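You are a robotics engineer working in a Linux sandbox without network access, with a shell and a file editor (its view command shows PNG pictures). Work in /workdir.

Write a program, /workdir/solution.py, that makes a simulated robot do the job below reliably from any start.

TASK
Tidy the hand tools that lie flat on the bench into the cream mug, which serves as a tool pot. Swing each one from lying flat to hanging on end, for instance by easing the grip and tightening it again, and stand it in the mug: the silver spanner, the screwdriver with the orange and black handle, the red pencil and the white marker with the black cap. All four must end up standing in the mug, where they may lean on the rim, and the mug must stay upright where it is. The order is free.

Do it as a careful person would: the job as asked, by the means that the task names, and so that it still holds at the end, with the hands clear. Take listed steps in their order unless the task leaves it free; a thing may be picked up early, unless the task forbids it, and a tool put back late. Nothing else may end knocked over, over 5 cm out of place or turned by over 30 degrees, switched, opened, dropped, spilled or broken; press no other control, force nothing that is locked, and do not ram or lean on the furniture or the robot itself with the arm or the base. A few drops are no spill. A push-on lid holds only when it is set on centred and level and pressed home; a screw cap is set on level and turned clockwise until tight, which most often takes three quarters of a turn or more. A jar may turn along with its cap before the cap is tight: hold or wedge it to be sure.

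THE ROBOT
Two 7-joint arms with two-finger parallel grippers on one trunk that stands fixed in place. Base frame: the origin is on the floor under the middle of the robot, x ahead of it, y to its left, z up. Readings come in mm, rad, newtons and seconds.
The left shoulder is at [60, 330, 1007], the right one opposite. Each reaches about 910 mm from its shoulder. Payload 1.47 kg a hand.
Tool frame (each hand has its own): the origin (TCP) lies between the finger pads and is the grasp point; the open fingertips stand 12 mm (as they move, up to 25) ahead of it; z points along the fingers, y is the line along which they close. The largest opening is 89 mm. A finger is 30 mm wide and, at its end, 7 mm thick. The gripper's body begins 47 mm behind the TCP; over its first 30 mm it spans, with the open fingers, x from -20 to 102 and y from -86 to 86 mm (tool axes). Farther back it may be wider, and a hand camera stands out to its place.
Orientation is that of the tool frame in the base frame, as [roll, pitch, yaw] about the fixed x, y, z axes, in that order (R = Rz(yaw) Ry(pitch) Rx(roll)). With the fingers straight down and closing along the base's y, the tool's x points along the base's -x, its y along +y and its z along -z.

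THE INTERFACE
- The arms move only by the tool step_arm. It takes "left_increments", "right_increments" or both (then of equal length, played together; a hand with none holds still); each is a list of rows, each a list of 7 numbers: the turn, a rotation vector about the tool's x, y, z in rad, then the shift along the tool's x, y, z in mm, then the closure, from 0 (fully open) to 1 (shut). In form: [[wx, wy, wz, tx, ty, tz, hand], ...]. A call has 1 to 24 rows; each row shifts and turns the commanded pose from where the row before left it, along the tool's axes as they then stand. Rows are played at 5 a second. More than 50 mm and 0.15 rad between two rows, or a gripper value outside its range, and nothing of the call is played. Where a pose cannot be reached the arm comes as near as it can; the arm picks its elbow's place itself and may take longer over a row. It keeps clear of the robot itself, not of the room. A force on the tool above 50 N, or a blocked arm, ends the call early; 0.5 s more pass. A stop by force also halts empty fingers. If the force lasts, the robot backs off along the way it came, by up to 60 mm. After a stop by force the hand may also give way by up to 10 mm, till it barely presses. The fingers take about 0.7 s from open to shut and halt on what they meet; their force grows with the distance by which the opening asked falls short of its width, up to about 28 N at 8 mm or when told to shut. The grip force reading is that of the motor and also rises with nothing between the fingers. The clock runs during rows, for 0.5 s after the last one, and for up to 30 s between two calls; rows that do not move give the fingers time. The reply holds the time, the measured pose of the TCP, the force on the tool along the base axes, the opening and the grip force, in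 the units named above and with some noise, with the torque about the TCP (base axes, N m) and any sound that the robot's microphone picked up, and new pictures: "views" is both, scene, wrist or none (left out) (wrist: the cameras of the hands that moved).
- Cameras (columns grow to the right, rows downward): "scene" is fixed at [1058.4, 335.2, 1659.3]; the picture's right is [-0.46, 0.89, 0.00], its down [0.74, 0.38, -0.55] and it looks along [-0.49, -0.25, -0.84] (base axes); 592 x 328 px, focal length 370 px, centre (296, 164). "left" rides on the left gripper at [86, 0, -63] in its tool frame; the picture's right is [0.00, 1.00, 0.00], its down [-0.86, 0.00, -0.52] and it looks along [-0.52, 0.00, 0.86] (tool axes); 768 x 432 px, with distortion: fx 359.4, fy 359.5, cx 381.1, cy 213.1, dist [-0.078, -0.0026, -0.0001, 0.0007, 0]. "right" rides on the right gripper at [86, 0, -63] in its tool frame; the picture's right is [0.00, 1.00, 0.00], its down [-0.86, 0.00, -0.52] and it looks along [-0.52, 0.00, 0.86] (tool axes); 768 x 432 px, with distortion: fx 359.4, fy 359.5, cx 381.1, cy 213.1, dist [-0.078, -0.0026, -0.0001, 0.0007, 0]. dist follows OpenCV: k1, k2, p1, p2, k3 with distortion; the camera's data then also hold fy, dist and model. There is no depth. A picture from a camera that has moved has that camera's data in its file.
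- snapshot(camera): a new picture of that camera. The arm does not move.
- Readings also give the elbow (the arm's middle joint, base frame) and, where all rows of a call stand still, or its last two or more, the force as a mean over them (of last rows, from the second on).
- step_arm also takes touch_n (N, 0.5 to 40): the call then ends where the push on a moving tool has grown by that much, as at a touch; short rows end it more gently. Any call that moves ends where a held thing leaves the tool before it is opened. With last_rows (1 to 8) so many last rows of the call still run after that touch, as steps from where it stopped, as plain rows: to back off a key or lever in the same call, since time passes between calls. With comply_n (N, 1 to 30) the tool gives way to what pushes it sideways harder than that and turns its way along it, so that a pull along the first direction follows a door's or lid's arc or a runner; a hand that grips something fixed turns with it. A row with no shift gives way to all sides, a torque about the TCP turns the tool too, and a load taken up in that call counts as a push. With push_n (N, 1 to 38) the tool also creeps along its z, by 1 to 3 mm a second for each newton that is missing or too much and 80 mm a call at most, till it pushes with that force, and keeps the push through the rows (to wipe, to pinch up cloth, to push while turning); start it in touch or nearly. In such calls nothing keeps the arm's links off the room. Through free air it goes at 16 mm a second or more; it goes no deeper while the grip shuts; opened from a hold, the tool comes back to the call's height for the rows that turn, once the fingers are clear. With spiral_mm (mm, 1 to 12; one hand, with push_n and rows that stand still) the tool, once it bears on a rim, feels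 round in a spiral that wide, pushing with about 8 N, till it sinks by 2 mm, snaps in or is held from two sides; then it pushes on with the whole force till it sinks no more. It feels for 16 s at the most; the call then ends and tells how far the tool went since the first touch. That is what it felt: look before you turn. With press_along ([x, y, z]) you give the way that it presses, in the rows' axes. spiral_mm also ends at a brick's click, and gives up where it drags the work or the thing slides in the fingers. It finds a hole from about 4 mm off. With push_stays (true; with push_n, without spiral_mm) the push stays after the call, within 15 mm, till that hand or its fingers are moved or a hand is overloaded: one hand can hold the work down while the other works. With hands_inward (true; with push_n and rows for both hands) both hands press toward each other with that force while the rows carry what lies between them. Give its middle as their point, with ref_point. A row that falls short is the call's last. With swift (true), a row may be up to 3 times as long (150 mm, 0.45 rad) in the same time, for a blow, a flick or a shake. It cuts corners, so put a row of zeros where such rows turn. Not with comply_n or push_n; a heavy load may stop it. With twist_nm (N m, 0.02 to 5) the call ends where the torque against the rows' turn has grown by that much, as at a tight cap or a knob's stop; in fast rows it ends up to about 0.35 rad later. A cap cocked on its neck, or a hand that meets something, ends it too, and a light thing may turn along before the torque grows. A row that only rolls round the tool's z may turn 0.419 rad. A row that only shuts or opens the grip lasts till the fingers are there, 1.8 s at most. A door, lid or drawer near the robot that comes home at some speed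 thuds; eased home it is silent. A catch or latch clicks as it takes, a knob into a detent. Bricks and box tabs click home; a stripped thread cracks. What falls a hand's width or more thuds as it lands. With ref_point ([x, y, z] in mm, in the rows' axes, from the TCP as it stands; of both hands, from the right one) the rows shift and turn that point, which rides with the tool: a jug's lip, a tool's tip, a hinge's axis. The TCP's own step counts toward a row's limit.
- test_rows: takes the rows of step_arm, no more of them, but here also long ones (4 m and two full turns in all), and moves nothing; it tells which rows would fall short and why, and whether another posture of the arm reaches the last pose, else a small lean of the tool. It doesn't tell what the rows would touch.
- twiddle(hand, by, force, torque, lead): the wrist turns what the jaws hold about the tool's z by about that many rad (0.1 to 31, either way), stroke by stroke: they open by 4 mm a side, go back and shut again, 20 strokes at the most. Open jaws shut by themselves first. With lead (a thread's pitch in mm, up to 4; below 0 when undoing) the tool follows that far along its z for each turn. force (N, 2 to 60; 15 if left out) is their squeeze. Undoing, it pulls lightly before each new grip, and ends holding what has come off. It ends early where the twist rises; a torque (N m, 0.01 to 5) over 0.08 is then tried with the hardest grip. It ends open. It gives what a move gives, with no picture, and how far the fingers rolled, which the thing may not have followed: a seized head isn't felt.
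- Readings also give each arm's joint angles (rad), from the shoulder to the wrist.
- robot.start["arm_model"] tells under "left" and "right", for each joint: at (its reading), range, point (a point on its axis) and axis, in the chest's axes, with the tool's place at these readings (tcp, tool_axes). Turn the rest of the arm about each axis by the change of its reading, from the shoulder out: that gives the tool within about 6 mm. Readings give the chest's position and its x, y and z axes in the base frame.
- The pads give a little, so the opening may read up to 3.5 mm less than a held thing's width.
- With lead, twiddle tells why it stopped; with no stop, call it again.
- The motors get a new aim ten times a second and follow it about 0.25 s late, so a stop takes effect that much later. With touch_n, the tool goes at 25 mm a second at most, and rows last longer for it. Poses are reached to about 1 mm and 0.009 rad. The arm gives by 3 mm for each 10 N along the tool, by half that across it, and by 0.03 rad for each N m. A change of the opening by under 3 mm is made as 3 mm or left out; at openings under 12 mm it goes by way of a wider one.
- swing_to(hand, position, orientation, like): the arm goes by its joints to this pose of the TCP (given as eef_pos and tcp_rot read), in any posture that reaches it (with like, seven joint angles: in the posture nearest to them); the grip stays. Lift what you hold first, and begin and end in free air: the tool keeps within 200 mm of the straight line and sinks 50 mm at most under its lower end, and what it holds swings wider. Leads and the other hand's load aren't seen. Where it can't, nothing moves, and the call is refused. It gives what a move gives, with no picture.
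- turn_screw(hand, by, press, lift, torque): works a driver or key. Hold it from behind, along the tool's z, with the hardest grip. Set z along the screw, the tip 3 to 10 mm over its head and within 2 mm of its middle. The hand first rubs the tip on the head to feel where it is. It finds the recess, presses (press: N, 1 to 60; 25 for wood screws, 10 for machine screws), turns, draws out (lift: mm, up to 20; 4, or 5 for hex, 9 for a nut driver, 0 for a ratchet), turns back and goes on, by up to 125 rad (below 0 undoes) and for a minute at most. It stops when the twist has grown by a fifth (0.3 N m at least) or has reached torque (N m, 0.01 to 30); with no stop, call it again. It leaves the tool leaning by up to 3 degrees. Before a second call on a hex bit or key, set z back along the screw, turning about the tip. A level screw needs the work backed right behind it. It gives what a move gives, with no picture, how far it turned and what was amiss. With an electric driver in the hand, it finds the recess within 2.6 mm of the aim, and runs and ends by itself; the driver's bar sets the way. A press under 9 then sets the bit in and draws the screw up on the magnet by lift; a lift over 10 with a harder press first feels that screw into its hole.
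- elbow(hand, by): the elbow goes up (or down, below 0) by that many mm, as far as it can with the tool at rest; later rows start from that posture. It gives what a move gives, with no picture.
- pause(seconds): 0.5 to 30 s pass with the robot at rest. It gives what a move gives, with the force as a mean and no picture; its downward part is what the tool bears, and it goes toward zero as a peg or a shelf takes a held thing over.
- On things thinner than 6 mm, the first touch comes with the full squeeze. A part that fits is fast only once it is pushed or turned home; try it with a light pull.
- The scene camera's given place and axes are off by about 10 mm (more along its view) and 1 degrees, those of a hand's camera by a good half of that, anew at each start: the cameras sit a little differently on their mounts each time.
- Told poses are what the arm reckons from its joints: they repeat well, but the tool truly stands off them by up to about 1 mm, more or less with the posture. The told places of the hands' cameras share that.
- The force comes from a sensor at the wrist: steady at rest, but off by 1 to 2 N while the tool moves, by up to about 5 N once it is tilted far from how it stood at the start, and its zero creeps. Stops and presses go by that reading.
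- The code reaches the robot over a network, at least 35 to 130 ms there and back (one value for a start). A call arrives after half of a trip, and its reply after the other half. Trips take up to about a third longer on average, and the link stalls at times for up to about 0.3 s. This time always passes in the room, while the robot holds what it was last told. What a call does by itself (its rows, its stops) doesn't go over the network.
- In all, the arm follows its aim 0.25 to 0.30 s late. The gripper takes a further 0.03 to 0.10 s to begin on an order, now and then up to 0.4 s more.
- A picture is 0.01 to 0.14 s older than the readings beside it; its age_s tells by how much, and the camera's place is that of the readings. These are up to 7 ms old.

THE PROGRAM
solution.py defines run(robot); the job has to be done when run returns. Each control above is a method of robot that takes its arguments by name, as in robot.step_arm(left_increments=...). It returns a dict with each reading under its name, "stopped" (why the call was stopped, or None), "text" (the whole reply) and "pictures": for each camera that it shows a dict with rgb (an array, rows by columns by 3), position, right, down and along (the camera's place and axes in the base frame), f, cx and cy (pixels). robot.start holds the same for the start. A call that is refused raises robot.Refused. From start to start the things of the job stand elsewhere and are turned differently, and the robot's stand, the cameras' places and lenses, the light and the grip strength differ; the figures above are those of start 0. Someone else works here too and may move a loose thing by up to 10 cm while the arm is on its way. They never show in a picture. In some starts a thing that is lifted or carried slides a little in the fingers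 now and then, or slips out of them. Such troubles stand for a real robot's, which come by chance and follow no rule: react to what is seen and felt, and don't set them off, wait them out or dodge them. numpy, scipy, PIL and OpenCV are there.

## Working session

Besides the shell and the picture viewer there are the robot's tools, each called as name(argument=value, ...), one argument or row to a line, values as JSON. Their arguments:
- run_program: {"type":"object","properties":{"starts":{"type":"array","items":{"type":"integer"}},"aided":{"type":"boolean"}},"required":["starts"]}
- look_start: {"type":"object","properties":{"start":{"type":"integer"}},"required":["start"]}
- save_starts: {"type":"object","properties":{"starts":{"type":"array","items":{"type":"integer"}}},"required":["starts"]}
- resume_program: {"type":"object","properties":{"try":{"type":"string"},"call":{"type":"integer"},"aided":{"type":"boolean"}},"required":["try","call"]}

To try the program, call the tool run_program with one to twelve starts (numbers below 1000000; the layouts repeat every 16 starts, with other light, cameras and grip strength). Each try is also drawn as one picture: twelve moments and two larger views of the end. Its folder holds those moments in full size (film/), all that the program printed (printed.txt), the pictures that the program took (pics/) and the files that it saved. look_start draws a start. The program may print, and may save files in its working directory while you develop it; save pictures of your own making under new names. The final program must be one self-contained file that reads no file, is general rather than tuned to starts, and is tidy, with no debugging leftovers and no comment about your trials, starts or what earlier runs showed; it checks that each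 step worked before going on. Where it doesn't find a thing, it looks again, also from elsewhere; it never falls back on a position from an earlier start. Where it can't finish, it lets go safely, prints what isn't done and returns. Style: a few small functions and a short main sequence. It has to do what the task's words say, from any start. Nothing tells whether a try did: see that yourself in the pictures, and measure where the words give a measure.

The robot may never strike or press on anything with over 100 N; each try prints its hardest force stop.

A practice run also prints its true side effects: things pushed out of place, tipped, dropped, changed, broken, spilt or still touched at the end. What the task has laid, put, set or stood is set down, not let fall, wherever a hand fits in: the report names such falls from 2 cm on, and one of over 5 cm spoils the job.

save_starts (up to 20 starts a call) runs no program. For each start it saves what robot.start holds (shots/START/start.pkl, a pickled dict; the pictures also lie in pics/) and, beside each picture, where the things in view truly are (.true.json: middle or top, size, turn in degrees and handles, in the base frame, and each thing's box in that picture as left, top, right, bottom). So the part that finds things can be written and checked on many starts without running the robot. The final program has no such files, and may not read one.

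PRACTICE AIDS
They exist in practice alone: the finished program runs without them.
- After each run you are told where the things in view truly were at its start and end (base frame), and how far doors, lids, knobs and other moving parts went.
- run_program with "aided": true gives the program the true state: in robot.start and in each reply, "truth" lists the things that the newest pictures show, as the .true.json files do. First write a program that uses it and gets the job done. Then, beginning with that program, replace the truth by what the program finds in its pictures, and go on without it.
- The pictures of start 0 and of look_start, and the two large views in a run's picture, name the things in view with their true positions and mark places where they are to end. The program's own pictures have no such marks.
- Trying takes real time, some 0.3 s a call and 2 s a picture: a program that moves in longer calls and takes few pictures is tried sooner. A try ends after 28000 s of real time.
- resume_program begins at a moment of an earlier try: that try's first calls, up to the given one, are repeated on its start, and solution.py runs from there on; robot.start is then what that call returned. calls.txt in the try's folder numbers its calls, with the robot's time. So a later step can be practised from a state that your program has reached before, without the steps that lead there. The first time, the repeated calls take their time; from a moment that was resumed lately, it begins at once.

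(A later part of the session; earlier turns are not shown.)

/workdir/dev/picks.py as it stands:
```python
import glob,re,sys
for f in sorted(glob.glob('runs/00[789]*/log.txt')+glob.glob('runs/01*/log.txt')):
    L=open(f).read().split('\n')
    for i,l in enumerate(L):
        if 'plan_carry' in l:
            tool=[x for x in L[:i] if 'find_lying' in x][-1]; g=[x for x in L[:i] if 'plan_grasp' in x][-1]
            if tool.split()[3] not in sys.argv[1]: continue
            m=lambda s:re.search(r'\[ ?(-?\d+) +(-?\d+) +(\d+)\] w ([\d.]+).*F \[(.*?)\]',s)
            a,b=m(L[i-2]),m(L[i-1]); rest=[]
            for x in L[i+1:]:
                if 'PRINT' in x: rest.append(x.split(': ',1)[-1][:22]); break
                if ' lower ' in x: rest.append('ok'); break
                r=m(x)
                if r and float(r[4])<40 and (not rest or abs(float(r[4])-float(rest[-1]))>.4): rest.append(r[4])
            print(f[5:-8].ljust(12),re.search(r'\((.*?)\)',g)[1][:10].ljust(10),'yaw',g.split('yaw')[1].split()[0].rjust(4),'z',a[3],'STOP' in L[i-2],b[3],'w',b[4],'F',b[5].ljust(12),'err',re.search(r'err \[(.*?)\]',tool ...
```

```bash
cd /workdir; sed -n 330,900p dev/core.py
```

```text
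    outline, z = tool.outline, BENCH + tool.outline.thickness / 2

    def pose(x):
        return at_height(x, z) - heading(x[..., 2]) * outline.length / 2, heading(x[..., 2])

    def score(x, slack):
        return agreement([outline.painted(view, *pose(x), slack) for view in views])

    points, angles = map(np.concatenate, zip(*(v.streaks(outline.paints, z, 6000 // len(views)) for v in views)))
    angles += np.pi * RANDOM.integers(2, size=len(angles))
    middles = points + heading(angles) * RANDOM.uniform(-.4, .4, (len(angles), 1)) * outline.length
    rough, _ = climb(score, np.column_stack([middles[:, :2], angles]), np.array([7, 7, .07]), 1.6)
    either_way = [rough + heading(rough[2]) * shift + UP * turn for shift in range(-40, 41, 2) for turn in (0, np.pi)]
    best, match = climb(score, np.array(either_way), np.array([2.5, 2.5, .02]), 1.6)
    return pose(best), match


def find_mug(views):
    """The middle of the mug's base, by its rim, and how well that matches."""
    z, ring = BENCH + MUG_HEIGHT, heading(np.arange(28) * 2 * np.pi / 28)
    radius = (MUG_INSIDE + MUG_OUTSIDE) / 2

    def score(x, slack):
        probes = []
        for view in views:
            inner, rim, outer = (view.at(at_height(x, z)[:, None] + ring * (radius + d)) for d in (-slack, 0, slack))
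            probes.append(likeness(rim, PAINTS['cream']) * (contrast(rim, inner) + contrast(rim, outer)) / 2)
        return agreement(probes)

    points, angles = map(np.concatenate, zip(*(v.streaks(['cream'], z, 4000 // len(views)) for v in views)))
    middles = points + heading(angles + np.pi / 2) * RANDOM.choice([-radius, radius], (len(angles), 1))
    best, match = climb(score, middles[:, :2], np.array([6, 6]), 3)
    return at_height(best, BENCH), match


def find_handle(views, mug):
    """The direction in which the mug's handle points."""
    ways = heading(np.arange(90) * 2 * np.pi / 90)
    starts = mug + ways * (MUG_OUTSIDE + 4) + UP * 78
    return ways[np.argmax(agreement([MUG_HANDLE.painted(view, starts, ways, 4) for view in views]))]


def find_held(tool, grip, arm, before, view):
    """The grip as it now is, for the tool may have slid or turned in the fingers, and how well it matches."""
    outline = tool.upright or tool.outline

    def score(x, slack):
        reach, pivot, depth = x.T[..., None]
        pose = tool.held(Grip(reach, grip.flipped, pivot, depth), arm.place, arm.axes)
        looks = agreement([outline.appeared(before, view, *pose, slack), outline.painted(view, *pose, slack)])
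        return looks - .0015 * np.maximum(grip.reach - x[:, 0], 0)      # things seldom slide upward

    seeds = RANDOM.uniform([60, -1.7, 0], [outline.length + 15, .7, 30], (16000, 3))
    (reach, pivot, depth), match = climb(score, seeds, np.array([5, .04, 2]), 3)
    return Grip(reach, grip.flipped, pivot, depth), match


def find_standing(tool, flipped, views, mug):
    """Start and axis of a tool that stands in the mug, and how well it matches."""
    outline, rim = tool.upright or tool.outline, BENCH + MUG_HEIGHT

    def pose(x):
        foot = mug + at_height(x[..., :2], MUG_FLOOR)
        return tool.ends(foot, unit(mug + at_height(x[..., 2:], MUG_HEIGHT) - foot), flipped)

    def score(x, slack):
        start, axis = pose(x)
        points, probes = start[:, None] + axis[:, None] * outline.place[::2], []
        for view in views:
            crossing = points + (view.eye - points) * (rim - points[..., 2:]) / (view.eye[2] - points[..., 2:])
            beyond, sunk = norm((crossing - mug)[..., :2]) - MUG_INSIDE, rim - points[..., 2]
            hidden = (beyond > -3) & ((beyond < 6) | (sunk > 0)) | (sunk > 35)
            probes.append(np.where(hidden, np.nan, outline.painted(view, start, axis, slack)))
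        return agreement(probes) * (norm(x.reshape(-1, 2, 2)).max(1) < MUG_INSIDE + 5 - outline.thickness / 2)

    seeds = RANDOM.uniform(-MUG_INSIDE, MUG_INSIDE, (12000, 2, 2))
    best, match = climb(score, seeds[norm(seeds).max(1) < MUG_INSIDE].reshape(-1, 4), np.array([5, 5, 3, 3]), 3.5)
    return pose(best), match


@dataclass
class World:
    """What is known of the bench."""
    mug: np.ndarray = field(default_factory=lambda: np.zeros(3))
    handle: np.ndarray = None
    lying: dict = field(default_factory=dict)       # tool: (start, axis)
    standing: dict = field(default_factory=dict)    # tool: (start, axis), as last known in the mug
    flipped: dict = field(default_factory=dict)     # tool: which way up it was last brought to the mug
    done: set = field(default_factory=set)          # tools that have been seen standing in the mug
    failed: list = field(default_factory=list)      # (tool, hand, grip) of the grasps that came to nothing

    def room(self, balls, tools):
        """The least distance of each set of balls from these tools."""
        room = np.full(balls.shape[:-2], 99.)
        for ball in (ball for tool, pose in tools.items() for ball in tool.balls(*pose)):
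            room = np.minimum(room, (norm(balls[..., :3] - ball[:3]) - balls[..., 3]).min(-1) - ball[3])
        return room

    def room_by_mug(self, balls):
        """The least distance of each set of balls from the mug, its handle and what stands in it."""
        offset = balls[..., :3] - self.mug
        body = np.maximum(norm(offset[..., :2]) - MUG_OUTSIDE, offset[..., 2] - MUG_HEIGHT)
        handle = np.maximum(norm((offset - self.handle * 60)[..., :2]) - 17, offset[..., 2] - MUG_HEIGHT + 8)
        return np.minimum((np.minimum(body, handle) - balls[..., 3]).min(-1), self.room(balls, self.standing))


# ---------------------------------------------------------------- the arms

def hand_balls(place, axes, opening):
    """Balls that fill a hand: fingers, knuckles, body, wrist and camera."""
    gap = opening / 2
    half = np.array([(10, gap + 4, 19, 5), (0, gap + 4, 19, 5), (-10, gap + 4, 19, 5), (7, gap + 7, 3, 9),
                     (-7, gap + 7, 3, 9), (0, gap + 15, -20, 16), (0, 45, -45, 21), (0, 25, -78, 34), (0, 18, -130, 42),
                     (0, 0, -200, 55), (92, 8, -80, 24), (55, 0, -90, 22), (-40, 10, -100, 22)])
    balls = np.vstack([half, half * (1, -1, 1, 1)])
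    return np.column_stack([place + balls[:, :3] @ axes.T, balls[:, 3]])


def shifted(balls, shifts):
    return balls + np.pad(shifts, [(0, 0)] * (shifts.ndim - 1) + [(0, 1)])[..., None, :]


def viewpoint(target, yaw, tilt, distance):
    """The stance in which the hand's camera looks at the target from this distance."""
    return target - attitude(yaw, tilt) @ (SIGHT * distance + CAMERA), yaw, tilt


class Arm:
    def __init__(self, robot, name):
        self.robot, self.name, self.side = robot, name, 1 if name == 'left' else -1
        self.shoulder = np.add(robot.start['chest position'], robot.start['arm_model'][name]['point'][0])
        self.closure, self.held_width, self.fix = 0., None, None
        self.read(robot.start)

    def read(self, reply):
        self.place = np.array(reply[f'{self.name}_eef_pos'])
        self.axes = Rotation.from_euler('xyz', reply[f'{self.name}_tcp_rot']).as_matrix()
        self.width, self.roll = reply[f'{self.name}_width'], reply[f'{self.name}_joint angles'][6] * self.side
        if self.held_width and abs(self.width - self.held_width) > 4:
            raise Setback('it has slipped')
        return reply['stopped']

    def play(self, rows, **guard):
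        """Plays the rows and tells why they were stopped, if they were."""
        for i in range(0, len(rows), 24):
            stopped = self.read(self.robot.step_arm(**{f'{self.name}_increments': rows[i:i + 24]}, **guard))
            if stopped:
                return stopped

    def follow(self, poses, step=35., **guard):
        place, axes, rows = self.place, self.axes, []
        for to_place, to_axes in poses:
            turn = Rotation.from_matrix(axes.T @ to_axes).as_rotvec()
            count = int(max(norm(to_place - place) / step, norm(turn) / .13)) + 1
            for i in range(count):
                shift = (to_place - place) @ axes @ Rotation.from_rotvec(turn * i / count).as_matrix()
                rows.append([*(turn / count).tolist(), *(shift / count).tolist(), self.closure])
            place, axes = to_place, to_axes
        return self.play(rows, **guard)

    def shift(self, by, **options):
        return self.follow([(self.place + by, self.axes)], **options)

    def stance(self):
        """Place, yaw and tilt of the hand."""
        yaw = bearing(np.cross(UP, self.axes[:, 1]))
        return self.place, yaw, np.arctan2(self.axes[:, 2] @ heading(yaw), -self.axes[2, 2])

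    def route(self, stances):
        """Poses through these stances, turning the way round that the wrist's roll allows."""
        place, yaw, tilt = self.stance()
        roll, poses = self.roll + wrap(yaw - bearing(place - self.shoulder) - self.roll), []
        yaw = roll + bearing(place - self.shoulder)
        for to_place, to_yaw, to_tilt in stances:
            outward = bearing(to_place - self.shoulder)
            to_yaw = outward + wrap(to_yaw - outward)
            count = int(max(norm(to_place - place) / 34, np.hypot(to_yaw - yaw, to_tilt - tilt) / .125)) + 1
            poses += [(place + (to_place - place) * s, attitude(yaw + (to_yaw - yaw) * s, tilt + (to_tilt - tilt) * s))
                      for s in np.arange(1, count + 1) / count]
            place, yaw, tilt = to_place, to_yaw, to_tilt
        return poses

    def go(self, *stances):
        """Goes through the stances and tells whether it got there."""
        poses = self.route(stances)
        self.follow(poses)
        place, axes = poses[-1]
        return norm(self.place - place) < 6 and Rotation.from_matrix(self.axes.T @ axes).magnitude() < .06

    def swing_to(self, stance, posture):
        """Goes by the joints, so as to arrive in about this posture; where that is refused, in a straight line."""
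        turn = Rotation.from_matrix(attitude(*stance[1:])).as_euler('xyz').tolist()
        try:
            self.read(self.robot.swing_to(hand=self.name, position=stance[0].tolist(), orientation=turn, like=posture))
        except self.robot.Refused:
            self.go(stance)

    def overreach(self, place, yaw, tilt):
        """How far a stance lies beyond the arm's reach."""
        wrist = place - attitude(yaw, tilt)[:, 2] * 247 - self.shoulder
        return norm(wrist[:2]) - 76 - np.sqrt(max(628 ** 2 - wrist[2] ** 2, 0))

    def above(self, stance, z):
        """The stance at height z that is nearest above this one and in reach."""
        place, yaw, tilt = at_height(stance[0], z), *stance[1:]
        return place - heading(bearing(place - self.shoulder)) * max(0, self.overreach(place, yaw, tilt)), yaw, tilt

    def set_opening(self, width):
        self.closure, self.held_width = float(np.clip(1 - width / 89, 0, 1)), None
        self.play([[0.] * 6 + [self.closure]])

    def park(self):
        """Backs off, rises and waits in front of its shoulder with open fingers."""
        _, yaw, tilt = self.stance()
        if self.place[2] < TRAVEL + 10:
            back = self.place - self.axes[:, 2] * 50, yaw, tilt
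            self.go(back, self.above(back, TRAVEL + 60))
        self.swing_to((at_height(self.shoulder + (340, 0, 0), TRAVEL + 90), -.3 * self.side, .5), PARKED)
        self.set_opening(89)

    def look(self):
        picture = self.robot.snapshot(camera=self.name)['pictures'][self.name]
        return View(picture, np.zeros(6) if self.fix is None else self.fix)

    def look_at(self, *aim):
        self.go(viewpoint(*aim))
        return self.look()

    def toward(self, mug):
        """The yaw at which the level hand comes at the mug with its elbow high: from its own side."""
        return bearing(mug - self.shoulder) - .8 * self.side


# ---------------------------------------------------------------- looking around

def survey(arm, offset):
    """Views of the arm's half of the bench from four sides. The first survey also calibrates the camera."""
    middle = np.array([600 + offset[0], 50 + (210 + offset[1]) * arm.side, BENCH])
    views = [arm.look_at(middle + (ahead, -inward * arm.side, 0), yaw * arm.side, tilt, distance)
             for ahead, inward, yaw, tilt, distance in
             ((20, 0, 1.4, .26, 370), (40, 0, 0, .7, 420), (-40, 0, -1.4, .54, 355), (-20, 80, -.35, .35, 355))]
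    arm.park()
    if arm.fix is None:
        arm.fix = calibrate(views)
    return views


def note_lying(world, tool, *surveys):
    """Notes where the tool lies, if one of these surveys shows it."""
    pose, match = max((find_lying(tool, views) for views in surveys), key=lambda found: found[1])
    if match > .29:
        world.lying[tool] = pose
        world.standing.pop(tool, None)


def note_mug(world, views, least):
    """Finds the mug anew. Tells by how much it has moved, or None if it is not seen."""
    mug, match = find_mug(views)
    if match > least:
        moved, world.mug = mug - world.mug, mug
        world.standing = {tool: (start + moved, axis) for tool, (start, axis) in world.standing.items()}
        return norm(moved)


def watch(watcher, arm, mug):
    """A side view of the mug and of the place where the other arm's tool hangs before it."""
    target = mug + (-15, 60 * arm.side, 160)
    watcher.swing_to(viewpoint(target, bearing(mug - watcher.shoulder) + .25 * watcher.side, 1.4, 320), WATCHING)
    return watcher.look()


def inspect(arm, watcher, world, swerve=0.):
    """Looks at the mug from three sides and notes which tools stand in it, and how."""
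    views = [watch(watcher, arm, world.mug)]
    watcher.park()
    views += [arm.look_at(world.mug + UP * 125, arm.toward(world.mug) + swerve, tilt, 280) for tilt in (1.2, .6)]
    arm.park()
    if note_mug(world, views, .25) is None:
        raise Setback('the mug is not where it was')
    world.handle = find_handle(views, world.mug)
    for tool in (tool for tool in TOOLS if tool in world.flipped and tool not in world.lying):
        pose, match = find_standing(tool, world.flipped[tool], views, world.mug)
        if match > .25:
            world.standing[tool] = pose
            world.done.add(tool)
            for view in views:
                view.blank(tool.balls(*pose))
        elif match < .13:
            world.done.discard(tool)


def search_bench(arms, world):
    """Surveys the bench, from ever other places, until the mug is found, and notes the tools on it."""
    for offset in VANTAGES:
        left, right = (survey(arm, offset) for arm in arms)
        if note_mug(world, left + right, .18) is not None:
            world.handle = find_handle(left + right, world.mug)
            for tool in TOOLS:
                note_lying(world, tool, left, right)
            return True
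    return False


def search_tool(arms, world, tool):
    """Looks for a tool from ever other places: on the bench and, if it has been there, in the mug."""
    for i, offset in enumerate(VANTAGES):
        for arm in arms:
            if tool in world.lying or tool in world.done:
                return
            note_lying(world, tool, survey(arm, offset))
        if tool in world.flipped and tool not in world.lying:
            inspect(arms[i % 2], arms[1 - i % 2], world, (.35, .35, -.35)[i])


# ---------------------------------------------------------------- planning

def hanging(grip, foot, yaw):
    """The stance in which the tool hangs straight down with its foot at this point."""
    return foot + UP * grip.reach - heading(yaw) * grip.depth, yaw, np.pi / 2 + grip.pivot


def beside(arm, world, distance, height, ahead=-30):
    """A point on the arm's own side of the mug."""
    return world.mug + (ahead, distance * arm.side, height)


def plan_grasp(arms, world, tool):
    """The arm, grip and stance with the most room and reach."""
    others = {other: pose for other, pose in world.lying.items() if other is not tool}
    plans = []
    for arm, grip in product(arms, tool.grips + tool.makeshift_grips()):
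        foot, up = tool.ends(*world.lying[tool], grip.flipped)
        yaw, axes = bearing(up), attitude(bearing(up), grip.pivot)
        depth = FINGERTIP - tool.outline.thickness / 2
        place = at_height(foot + up * grip.reach - axes[:, 2] * depth, BENCH + FINGERTIP)
        hand = shifted(hand_balls(place, axes, tool.width_at(grip) + 14), np.arange(0, 200, 25)[:, None] * UP)
        room = world.room_by_mug(hand).min()
        cost = (grip.cost + 25 * world.failed.count((tool, arm.name, grip))
                + .6 * max(0, 15 - room) ** 2 + 4 * max(0, 2 - world.room(hand[0], others))
                + 6 * max(0, arm.overreach(place + UP * 60, yaw, grip.pivot) + 5)
                + 80 * ((place - world.mug)[1] * arm.side < 0)
                + 3 * abs(wrap(yaw - bearing(place - arm.shoulder)) + .8 * arm.side))
        if room > 0:
            plans.append((cost, arm, grip, (place, yaw, grip.pivot)))
    if not plans:
        raise Setback('there is no room for a hand')
    return min(plans, key=lambda plan: plan[0])[1:]


def plan_carry(arm, world, tool, grip):
    """Stances that bring the level tool over free bench beside the mug: low, unless it might droop onto something."""
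    place, yaw, tilt = arm.stance()
    last_yaw, plans = arm.toward(world.mug) - .4 * arm.side, []
    for ahead, distance, aside, height in product((-30, 10, -60), (320, 280, 360), (0, 100), (70, 140, 260)):
        spot = beside(arm, world, distance, 0, ahead) + heading(last_yaw) * (grip.reach - tool.outline.length / 2)
        way = (place, yaw), (place + (0, aside * arm.side, 0), yaw), (spot, yaw), (spot, last_yaw)
        stances = [arm.above((*over, tilt), BENCH + height) for over in way]
        stances.append(arm.above(stances[-1], BENCH + 70))
        poses = arm.route(stances)[1:]
        hands = np.array([hand_balls(*pose, arm.width) for pose in poses])
        drooping = np.array([tool.balls(*tool.held(grip, *pose)) for pose in poses])
        drooping[..., 2] = np.maximum(drooping[..., 2] - 70, BENCH + 5)
        cost = (.3 * height + .05 * aside + .1 * np.hypot(ahead + 30, distance - 320)
                + .2 * max(0, 20 - world.room_by_mug(np.hstack([hands, drooping])).min()) ** 2
                + np.maximum(0, 15 - world.room(drooping, world.lying)).sum())
        plans.append((cost, stances))
    return min(plans, key=lambda plan: plan[0])[1]


def plan_slot(arm, world, tool, grip, blocked):
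    """Where to stand the foot, and the hand's yaw: the way down with the most room for tool and hand."""
    feet = at_height(np.array(list(product(range(-30, 31, 2), repeat=2))), 0)
    feet = feet[norm(feet) < MUG_INSIDE - tool.outline.thickness / 2]
    floor, plans = world.mug + UP * MUG_FLOOR, []
    for swerve in (0, -.3, .3):
        yaw = arm.toward(world.mug) + swerve
        place, _, tilt = hanging(grip, floor, yaw)
        axes = attitude(yaw, tilt)
        rod = tool.balls(*tool.ends(floor, UP, grip.flipped))
        flat = np.maximum(rod[:, 3:] - tool.outline.thickness / 2 - 1, 0)
        rod = np.vstack([rod + np.hstack([flat * way * axes[:, 1], -flat]) for way in (-1, 1)])
        hand = hand_balls(place, axes, arm.width + 8)
        down = np.arange(0, 106, 15)[:, None] * UP
        path = np.vstack([down, down[-1] - np.arange(15, 76, 20)[:, None] * heading(yaw)])
        wall = (MUG_INSIDE - norm((shifted(rod, feet)[..., :3] - floor)[..., :2]) - rod[:, 3]).min(1)
        by_rod = np.min([world.room(shifted(rod, feet + step), world.standing) for step in path], 0)
        by_hand = np.min([world.room_by_mug(shifted(hand, feet + step)) for step in path[::2]], 0)
        cost = (np.maximum(0, 6 - wall) ** 2 + .6 * np.maximum(0, 6 - by_rod) ** 2 + .4 * np.maximum(0, 6 - by_hand) ** 2
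                + 1.5 * norm(feet[:, :2] - tool.slot) + 15 * abs(swerve)
                + sum(12 * np.maximum(0, 9 - norm(feet - foot)) for foot in blocked))
        plans.append((cost.min(), feet[cost.argmin()], yaw))
    return min(plans, key=lambda plan: plan[0])[1:]


# ---------------------------------------------------------------- the steps

def reach_for(arms, world, tool):
    """Brings a hand over the tool, following it if it has been moved. Gives the last plan."""
    arm, grip, (place, yaw, tilt) = plan_grasp(arms, world, tool)
    for _ in range(4):
        arm.set_opening(tool.width_at(grip) + 14)
        arm.go(arm.above(arm.stance(), max(TRAVEL, arm.place[2])), arm.above((place, yaw, tilt), TRAVEL))
        if not arm.go(arm.above((place, yaw, tilt), BENCH + 105)):
            world.failed.append((tool, arm.name, grip))
            raise Setback('the hand does not get over it')
        pose, match = find_lying(tool, [arm.look()])
        if match < .35:
            pose, match = find_lying(tool, [arm.look_at(at_height(place, BENCH) - heading(yaw) * 40, yaw, tilt, 370)])
        if match < .35:
            raise Setback('it is not where it was seen')
        world.lying[tool] = pose
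        plan = plan_grasp(arms, world, tool)
        if plan[0] is not arm:
            arm.park()
        elif arm.place[2] < BENCH + 120 and norm(plan[2][0] - place) < 20 and abs(wrap(plan[2][1] - yaw)) < .15:
            return plan
        arm, grip, (place, yaw, tilt) = plan
    raise Setback('it does not stay in one place')


def pick(arms, world, tool):
    """Pinches the tool with the fingertips down on the bench. Gives the arm and its grip."""
    arm, grip, (place, yaw, tilt) = reach_for(arms, world, tool)
    width = tool.width_at(grip)
    world.failed.append((tool, arm.name, grip))
    if not arm.go((place + UP * 45, yaw, tilt)):
        raise Setback('the hand does not get down to it')
    if not arm.follow([(place + UP * 10, attitude(yaw, tilt))], 5, touch_n=3):
        arm.follow([(place - UP * 6, attitude(yaw, tilt))], 2, touch_n=3)
    if arm.place[2] > place[2] + 3 + 15 * abs(tilt):
        raise Setback('a finger came down on something')
    arm.set_opening(0)
    if abs(arm.width - width) > 3.5:
        arm.set_opening(max(width, arm.width) + 14)
        raise Setback('the fingers did not close on it')
    world.failed.clear()
    del world.lying[tool]
    arm.held_width = arm.width
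    return arm, replace(grip, depth=FINGERTIP - tool.outline.thickness / 2)


def swing(arm, world, grip):
    """Swings the tool from level to hanging on end, with its foot close above the bench. Gives the stances."""
    place, yaw, tilt = arm.stance()
    end = hanging(grip, at_height(place, BENCH + 60), arm.toward(world.mug))
    halfway = at_height(place, BENCH + 60 + .7 * (grip.reach + grip.depth)), yaw + .2 * arm.side, tilt + np.pi / 4
    arm.read(arm.robot.elbow(hand=arm.name, by=200))
    if not arm.go(halfway, end):
        raise Setback('the wrist does not swing it on end')
    return [halfway, end]


def straighten(arm, watcher, world, tool, grip, before):
    """Corrects the hand until the tool is seen to hang straight down. Gives the grip as it truly is."""
    for distance in (165, 135, 180, 150):
        arm.go(hanging(grip, beside(arm, world, distance, MUG_HEIGHT + 20), arm.toward(world.mug)))
        seen, match = find_held(tool, grip, arm, before, watcher.look())
        if match > .22:
            if grip.agrees(seen, 10):
                return grip
            if seen.reach < MUG_HEIGHT:
                raise Setback('it is held too low to reach the bottom of the mug')
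            grip = seen
    raise Setback('it is not seen to hang straight')


def lower(arm, tool, grip, foot, yaw):
    """Lowers the hanging tool by touch, leaning it over at the last. Tells whether it got to the bottom."""
    place, _, tilt = hanging(grip, foot, yaw)
    lean = Rotation.from_rotvec(np.cross(UP, (*tool.lean, 0)) / (MUG_HEIGHT - MUG_FLOOR)).as_matrix()
    leant, leant_axes = foot + lean @ (place - foot), lean @ attitude(yaw, tilt)
    if not arm.follow([(place + UP * 35, attitude(yaw, tilt)), (leant + UP * 12, leant_axes)], 5, touch_n=3):
        arm.follow([(leant - UP * 30, leant_axes)], 2, touch_n=2)
    return (grip.pose(arm.place, arm.axes)[0] - foot)[2] < 14


def let_go(arm, world, tool, grip, yaw):
    """Eases the fingers off the standing tool and draws them away sideways."""
    world.standing[tool] = tool.held(grip, arm.place, arm.axes)
    arm.set_opening(arm.width + 12)
    arm.shift(-heading(yaw) * 40 + UP * 4, step=8)
    arm.shift(-heading(yaw) * 70 + UP * 120)
    arm.set_opening(89)


def stand(arm, watcher, world, tool, grip):
    """Stands the hanging tool in the mug, measuring both anew while the foot hangs over a free place."""
    before = watch(watcher, arm, world.mug)
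    if note_mug(world, [before], .25) is None:
        raise Setback('the mug is not in sight')
    grip, blocked = straighten(arm, watcher, world, tool, grip, before), []
    world.flipped[tool] = grip.flipped
    for _ in range(7):
        slot, yaw = plan_slot(arm, world, tool, grip, blocked)
        over = world.mug + slot + UP * (MUG_HEIGHT + 17)
        far = norm((grip.pose(arm.place, arm.axes)[0] - over)[:2]) > 70
        if not arm.go(*[hanging(grip, over - heading(yaw) * 80, yaw)] * int(far), hanging(grip, over, yaw)):
            raise Setback('the hand does not get over the mug')
        view = watcher.look()
        seen, match = find_held(tool, grip, arm, before, view)
        if match > .22 and not grip.agrees(seen, 5):
            grip, blocked = seen, []
        elif (note_mug(world, [view], .25) or 0) < 5:
            if lower(arm, tool, grip, over - UP * (MUG_HEIGHT + 17 - MUG_FLOOR), yaw):
                return let_go(arm, world, tool, grip, yaw)
            arm.go(hanging(grip, over, yaw))
            blocked.append(slot)
    raise Setback('it does not go down in the mug')


def lay_down(arm, world, stances):
    """Goes through these stances and sets the tool down. It opens only there, even if the fingers seem empty."""
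    arm.held_width, (place, yaw, tilt) = None, stances[-1]
    z = TRAVEL + 30 if norm((arm.place - world.mug)[:2]) < 110 else arm.place[2]
    for stance in (arm.above(arm.stance(), z), arm.above(stances[0], z), *stances):
        any(arm.go(stance) for _ in range(3))
    if arm.width > 2:
        arm.follow([(at_height(place, BENCH + FINGERTIP - 4), attitude(yaw, tilt))], 4, touch_n=8)
    arm.set_opening(55)


def transfer(arms, world, tool):
    """One attempt at taking a tool from the bench to the mug."""
    arm, grip = pick(arms, world, tool)
    watcher, way_to_spot = arms[1 - arms.index(arm)], plan_carry(arm, world, tool, grip)
    try:
        if not arm.go(*way_to_spot):
            raise Setback('the hand does not get to a free spot')
        way_to_spot = way_to_spot[-1:]
        if grip.makeshift:
            raise Setback('it is first moved to where the hand has room')
        way_to_spot = swing(arm, world, grip)[::-1] + way_to_spot
        stand(arm, watcher, world, tool, grip)
    finally:
        if arm.held_width:
            lay_down(arm, world, way_to_spot)
    inspect(arm, watcher, world)


def tidy(arms, world, tool):
    """Tries until the tool stands in the mug, or is not to be found."""
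    for _ in range(6):
        try:
            search_tool(arms, world, tool)
            if tool not in world.lying:
                return
            transfer(arms, world, tool)
        except (Setback, arms[0].robot.Refused) as trouble:
            print(f'{tool.name}: {trouble}')
            world.lying.pop(tool, None)
            for arm in sorted(arms, key=lambda arm: arm.place[2]):
                arm.park()


def run(robot):
    arms, world = [Arm(robot, 'left'), Arm(robot, 'right')], World()
    for arm in arms:
        _, yaw, tilt = arm.stance()
        arm.go((at_height(arm.shoulder + (320, 0, 0), TRAVEL + 110), yaw + 1.2 * arm.side, tilt))
    if search_bench(arms, world):
        for tool in TOOLS * 2:
            tidy(arms, world, tool)
    undone = [tool.name for tool in TOOLS if tool not in world.done]
    print(f'Not seen standing in the mug: {", ".join(undone)}.' if undone else 'All four tools stand in the mug.')
```

```bash
cd /workdir; python3 dev/picks.py spanner 2>&1 | tail -40; grep -H 'REFUSED\|SHORT' runs/012_*/log.txt | cut -c1-220 | head -40
```

```text
008_start3   126, False yaw -138 z 775 True 776 w 13.3 F  0.  0. -0.  err 1.1 0.8 0.      ['13.3', '15.1', '5.5', 'it slipped out of the ']
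008_start5   126, False yaw   79 z 776 True 776 w 13.3 F 0. 0. 1.     err -1.3 -2.3  0.   ['13.3', 'ok']
008_start7   126, False yaw  -98 z 775 True 775 w 13.3 F  0.  0. -0.  err 1.6 4.8 0.      ['13.3', 'ok']
008_start8   126, False yaw   97 z 776 True 776 w 13.2 F 0. 0. 1.     err  0.9 -1.9  0.   ['13.2', 'ok']
008_start9   112, True  yaw   82 z 775 True 775 w 14.8 F -0.  0.  0.  err  1.  -2.7  0.   ['14.8', 'ok']
009_start11  126, False yaw  -75 z 776 True 776 w 13.2 F 1. 0. 0.     err -0.5  2.2  0.   ['13.2', 'ok']
009_start12  126, False yaw  -78 z 775 True 775 w 13.2 F -0. -0.  0.  err 0.5 3.7 0.      ['13.2', '6.3', '0.0', 'it slipped out of the ']
009_start3   126, False yaw -138 z 776 True 776 w 13.3 F -0.  0.  0.  err 0.7 0.4 0.      ['13.3', '12.8', '13.3', '27.3', 'it is not seen to hang']
009_start3   126, False yaw -101 z 776 True 776 w 13.3 F  0. -0.  0.  err 0.2 1.7 0.      ['13.3', '27.3', 'it is not seen to hang']
009_start3   126, False yaw -102 z 775 True 775 w 13.3 F -0.  0.  1.  err 0.9 2.7 0.      ['13.3', '0.0', 'it slipped out of the ']
009_start3   126, False yaw  -88 z 776 True 776 w 13.3 F -0. -0.  1.  err -0.6  1.2  0.   ['0.0', 'it slipped out of the ']
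009_start3   126, False yaw  -90 z 776 True 776 w 13.3 F -0.  0.  0.  err -0.7  1.3  0.   ['0.0', 'it slipped out of the ']
009_start3   126, False yaw  -89 z 775 True 776 w 13.3 F -0.  0.  0.  err -0.3  1.7  0.   ['0.0', 'it slipped out of the ']
009_start3   126, False yaw  -88 z 775 True 776 w 13.3 F 0. 0. 0.     err -0.8  1.7  0.   ['13.3', '4.3', '6.1', '19.7', 'it is not seen to hang']
009_start3   126, False yaw -101 z 775 True 776 w 13.3 F  0. -0.  0.  err 0.2 1.4 0.      ['13.3', '27.3', 'it is not seen to hang']
009_start3   126, False yaw -101 z 775 True 776 w 13.3 F  1.  0. -0.  err 0.3 2.  0.      ['13.3', '27.3', 'it is not seen to hang']
009_start3   126, False yaw -102 z 775 True 776 w 13.3 F -0.  0.  1.  err -0.1  1.3  0.   ['13.3', '27.3', 'it is not seen to hang']
009_start3   126, False yaw -102 z 775 True 776 w 13.3 F 0. 0. 0.     err 0.8 1.5 0.      ['13.3', '4.1', '17.7', 'it is not seen to hang']
009_start4   126, False yaw  -12 z 775 True 775 w 13.2 F -0. -0.  0.  err -2.8  0.2  0.   ['13.2', 'ok']
009_start7   126, False yaw  -99 z 775 True 776 w 13.3 F  0.  0. -0.  err 1.7 4.4 0.      ['13.3', 'ok']
012_start12  126, False yaw  -78 z 775 True 775 w 13.2 F -0. -0.  0.  err 0.7 3.2 0.      ['13.2', '6.1', 'it has slipped']
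012_start12  126, False yaw  -84 z 775 True 775 w 13.2 F  0. -0.  0.  err 0.5 3.2 0.      ['13.2', 'ok']
012_start14  126, False yaw  104 z 775 True 775 w 13.3 F 0. 0. 0.     err  0.6 -4.7  0.   ['0.0', 'it has slipped']
012_start14  126, False yaw  102 z 775 True 775 w 13.3 F 0. 0. 0.     err  0.1 -4.7  0.   ['0.0', 'it has slipped']
012_start14  126, False yaw   45 z 775 True 775 w 13.3 F -0.  0.  0.  err -3.1 -3.2  0.   ['0.0', 'it has slipped']
012_start14  126, False yaw  -32 z 775 True 775 w 13.3 F 0. 0. 0.     err -3.2  1.4  0.   ['13.3', '12.8', 'ok']
012_start16  126, False yaw   91 z 774 True 774 w 13.3 F 0. 0. 1.     err -2.2 -5.1  0.   ['13.3', 'ok']
012_start17  126, False yaw  -13 z 776 True 776 w 13.2 F  0. -0.  0.  err -0.7 -1.1  0.   ['0.0', 'it has slipped']
012_start17  126, False yaw   -4 z 775 True 775 w 13.2 F  0. -0.  1.  err -0.4 -1.6  0.   ['0.0', 'it has slipped']
012_start17  126, False yaw  -43 z 775 True 775 w 13.2 F  1. -0.  1.  err -0.6 -1.7  0.   ['13.2', 'ok']
012_start18  126, False yaw   81 z 775 True 775 w 13.3 F 0. 0. 1.     err -1.3 -4.2  0.   ['13.3', '0.0', 'it has slipped']
012_start18  126, False yaw  -29 z 775 True 775 w 13.3 F -0.  0.  1.  err -3.9  1.8  0.   ['13.3', 'ok']
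012_start19  126, False yaw -138 z 775 True 775 w 13.2 F -0.  0.  1.  err 3.7 1.8 0.      ['13.2', 'ok']
012_start20  126, False yaw  -12 z 775 True 775 w 13.2 F -0.  0.  0.  err -4.4  1.5  0.   ['0.0', 'it has slipped']
012_start20  126, False yaw  -10 z 775 True 775 w 13.2 F -0. -0.  1.  err -4.1  1.6  0.   ['13.2', 'ok']
012_start21  126, False yaw   80 z 775 True 775 w 13.3 F  0. -0.  0.  err -1.5 -2.8  0.   ['13.3', 'ok']
012_start22  126, False yaw   80 z 775 True 775 w 13.3 F -0.  0. -0.  err  0.4 -3.7  0.   ['13.3', 'ok']
012_start23  126, False yaw  -97 z 775 True 776 w 13.2 F -0.  0.  2.  err 1. 3. 0.        ['13.2', 'ok']
012_start24  126, False yaw   97 z 775 True 775 w 13.3 F -0.  0.  1.  err -0.6 -3.6  0.   ['13.3', 'ok']
012_start3   126, False yaw -138 z 775 True 776 w 13.3 F 0. 0. 1.     err 1.2 0.3 0.      ['13.3', 'ok']
runs/012_start16/log.txt: 67  135.0 SHORT right [ 675.  -67. 1010.] [163. -11.] by [-59. -13.  -0.] 107.0
runs/012_start16/log.txt: 72  145.0 SHORT right [ 616.  -62. 1010.] [-16. -11.] by [26. -5. -2.] 86.0
runs/012_start17/log.txt:121  230.7 REFUSED swing_to right it found no way there; nothing moved
runs/012_start20/log.txt: 51  103.6 REFUSED swing_to left it found no way there; nothing moved
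```

```bash
cd /workdir; grep -H 'PRINT' runs/012_*/log.txt | cut -c1-220; cat dev/wrap.py; cat dev/picks.py
```

```text
runs/012_start12/log.txt:150  285.6 PRINT spanner: it has slipped
runs/012_start12/log.txt:199  375.4 PRINT All four tools stand in the mug.
runs/012_start14/log.txt:148  280.1 PRINT spanner: it has slipped
runs/012_start14/log.txt:182  338.0 PRINT spanner: it has slipped
runs/012_start14/log.txt:215  394.2 PRINT spanner: it has slipped
runs/012_start14/log.txt:240  433.7 PRINT spanner: the fingers did not close on it
runs/012_start14/log.txt:289  517.3 PRINT All four tools stand in the mug.
runs/012_start16/log.txt:171  327.6 PRINT All four tools stand in the mug.
runs/012_start17/log.txt:146  270.1 PRINT spanner: it has slipped
runs/012_start17/log.txt:179  328.8 PRINT spanner: it has slipped
runs/012_start17/log.txt:228  414.0 PRINT All four tools stand in the mug.
runs/012_start18/log.txt: 68  133.6 PRINT screwdriver: the fingers did not close on it
runs/012_start18/log.txt:169  319.3 PRINT spanner: it has slipped
runs/012_start18/log.txt:218  407.1 PRINT All four tools stand in the mug.
runs/012_start19/log.txt:160  302.3 PRINT All four tools stand in the mug.
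runs/012_start20/log.txt: 77  147.2 PRINT screwdriver: it has slipped
runs/012_start20/log.txt:153  283.2 PRINT pencil: it has slipped
runs/012_start20/log.txt:219  398.0 PRINT spanner: it has slipped
runs/012_start20/log.txt:268  484.5 PRINT All four tools stand in the mug.
runs/012_start21/log.txt:159  316.6 PRINT All four tools stand in the mug.
runs/012_start22/log.txt:163  325.0 PRINT All four tools stand in the mug.
runs/012_start23/log.txt: 80  159.0 PRINT screwdriver: it is first moved to where the hand has room
runs/012_start23/log.txt:125  233.6 PRINT screwdriver: it has slipped
runs/012_start23/log.txt:257  472.4 PRINT All four tools stand in the mug.
runs/012_start24/log.txt:104  199.0 PRINT pencil: the fingers did not close on it
runs/012_start24/log.txt:188  364.9 PRINT All four tools stand in the mug.
runs/012_start3/log.txt:162  294.8 PRINT All four tools stand in the mug.


# ================================================================ dev logging
import pickle as _pk, time as _time, builtins as _bi, traceback as _tb
_LOG, _PICS, _CALLS, _T, _ST = [], [], [], {}, dict(n=0, clock=0)
def _log(*a): _LOG.append('%3d %6.1f ' % (_ST['n'], _ST['clock']) + ' '.join(map(str, a)))
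def print(*a): _log('PRINT', *a); _bi.print(*a)
np.set_printoptions(suppress=True, linewidth=200, precision=1)
_TN = {'spanner': 'spanner', 'pencil': 'pencil', 'screwdriver': 'cross screwdriver', 'marker': 'whiteboard marker'}
class _Robot:
    def __init__(s, r): s.r = r; s.start = r.start; s.Refused = r.Refused
    def __getattr__(s, k):
        f = getattr(s.r, k)
        def g(**kw):
            try: r = f(**kw)
            except s.Refused as e: _log('REFUSED', k, kw.get('hand'), str(e)[:200]); raise
            _ST['n'] += 1; _ST['clock'] = r.get('clock', _ST['clock'])
            for t in r.get('truth', []): _T[t['name']] = t
            if k == 'snapshot':
                p = dict(r['pictures'][kw['camera']]); p['rgb'] = cv2.imencode('.png', p['rgb'])[1]
                r['pictures'][kw['camera']]['id'] = p['id'] = len(_PICS); _PICS.append(dict(pic=p, hand=kw['camera'], truth=r.get('truth'), n=_ST['n']))
            else:
                h = kw.get('hand') or ('left' if 'left_increments' in kw else 'right')
                _log('     ', k[:5], h[0], np.round(r[h + '_eef_pos']).astype(int), 'w', r[h + '_width'], 'q', np.round(r[h + '_joint angles'], 1), 'elb', int(r[h + '_elbow'][2]), 'F', np.round(r[h + '_wrist_force']), ('STOP ' + str(r['stopped'])[:60]) if r['stopped'] else '', r.get('sound') or '')
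            return r
        return g
def _err(tool, pose):
    t = _T.get(_TN[tool.name])
    mid = pose[0] + pose[1] * (tool.outline.length / 2 + (12 if tool.name == 'marker' else 0))
    return 'mid %s ax %s err %s' % (mid.round(), np.round(pose[1] * 100), (mid - t['centre']) if t else '')
def _hook(name, show):
    f = globals()[name]
    def g(*a, **k):
        t = _time.time(); r = f(*a, **k)
        try: _log(name, show(r, *a), '(%.1fs)' % (_time.time() - t))
        except Exception as e: _log(name, 'logerr', repr(e))
        return r
    globals()[name] = g
_ids = lambda vs: [v.picture['id'] for v in vs]
def _rec(kind, **k): _CALLS.append(dict(kind=kind, n=_ST['n'], truth=dict(_T), **k)); return ''
def _tmug():
    if 'mug' in _T: return np.array(_T['mug']['centre']) - 17.5 * heading(np.radians(_T['mug']['yaw']))
_hook('calibrate', lambda r, vs: '%s %s' % (r[:3], np.degrees(r[3:])) + _rec('fix', fix=r, ids=_ids(vs)))
_hook('find_lying', lambda r, t, vs: '%s %s %.2f %s' % (t.name, _ids(vs), r[1], _err(t, r[0])) + _rec('lying', tool=t.name, ids=_ids(vs), r=r))
_hook('find_mug', lambda r, vs: '%s %.2f %s err %s' % (_ids(vs), r[1], r[0], (r[0] - _tmug())[:2] if 'mug' in _T else '') + _rec('mug', ids=_ids(vs), r=r))
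_hook('find_handle', lambda r, vs, m: '%d true %s' % (np.degrees(bearing(r)), _T.get('mug', {}).get('yaw')))
def _held(r, t, g, arm, b, v):
    s = r[0]; pose = t.held(s, arm.place, arm.axes)
    return '%s %s %.2f reach %.0f pivot %.0f depth %.0f %s' % (t.name, _ids([b, v]), r[1], s.reach, np.degrees(s.pivot), s.depth, _err(t, pose)) + _rec('held', tool=t.name, ids=_ids([b, v]), r=(pose, r[1]), grip=(g.reach, g.flipped, g.pivot, g.depth), place=arm.place, axes=arm.axes)
_hook('find_held', _held)
_hook('find_standing', lambda r, t, f, vs, m: '%s %s %.2f %s' % (t.name, _ids(vs), r[1], _err(t, r[0])) + _rec('standing', tool=t.name, ids=_ids(vs), r=r, flipped=f, mug=m))
_hook('plan_grasp', lambda r, *a: '%s %s %s yaw %d' % (r[0].name, (r[1].reach, r[1].flipped, r[1].pivot, r[1].makeshift), r[2][0], np.degrees(r[2][1])))
_hook('plan_carry', lambda r, *a: '%s' % [s[0].round() for s in r])
_hook('plan_slot', lambda r, arm, w, *a: '%s swerve %.1f' % (r[0], r[1] - arm.toward(w.mug)))
_hook('lower', lambda r, arm, t, g, foot, yaw: '%s foot %s' % (r, g.pose(arm.place, arm.axes)[0] - foot))
_go = Arm.go
def _go2(s, *st):
    ok = _go(s, *st)
    if not ok: _log('SHORT', s.name, st[-1][0].round(), np.degrees(st[-1][1:]).round(), 'by', (s.place - st[-1][0]).round(), np.degrees(Rotation.from_matrix(s.axes.T @ attitude(*st[-1][1:])).magnitude()).round())
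    return ok
Arm.go = _go2
_run = run
def run(robot):
    try: _run(_Robot(robot))
    except Exception: _log(_tb.format_exc()); raise
    finally:
        open('log.txt', 'w').write('\n'.join(_LOG) + '\n'); _pk.dump(dict(pics=_PICS, calls=_CALLS), open('rec.pkl', 'wb'))
import glob,re,sys
for f in sorted(glob.glob('runs/00[789]*/log.txt')+glob.glob('runs/01*/log.txt')):
    L=open(f).read().split('\n')
    for i,l in enumerate(L):
        if 'plan_carry' in l:
            tool=[x for x in L[:i] if 'find_lying' in x][-1]; g=[x for x in L[:i] if 'plan_grasp' in x][-1]
            if tool.split()[3] not in sys.argv[1]: continue
            m=lambda s:re.search(r'\[ ?(-?\d+) +(-?\d+) +(\d+)\] w ([\d.]+).*F \[(.*?)\]',s)
            a,b=m(L[i-2]),m(L[i-1]); rest=[]
            for x in L[i+1:]:
                if 'PRINT' in x: rest.append(x.split(': ',1)[-1][:22]); break
                if ' lower ' in x: rest.append('ok'); break
                r=m(x)
                if r and float(r[4])<40 and (not rest or abs(float(r[4])-float(rest[-1]))>.4): rest.append(r[4])
            print(f[5:-8].ljust(12),re.search(r'\((.*?)\)',g)[1][:10].ljust(10),'yaw',g.split('yaw')[1].split()[0].rjust(4),'z',a[3],'STOP' in L[i-2],b[3],'w',b[4],'F',b[5].ljust(12),'err',re.search(r'err \[(.*?)\]',tool)[1].ljust(15),rest[:5])
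```

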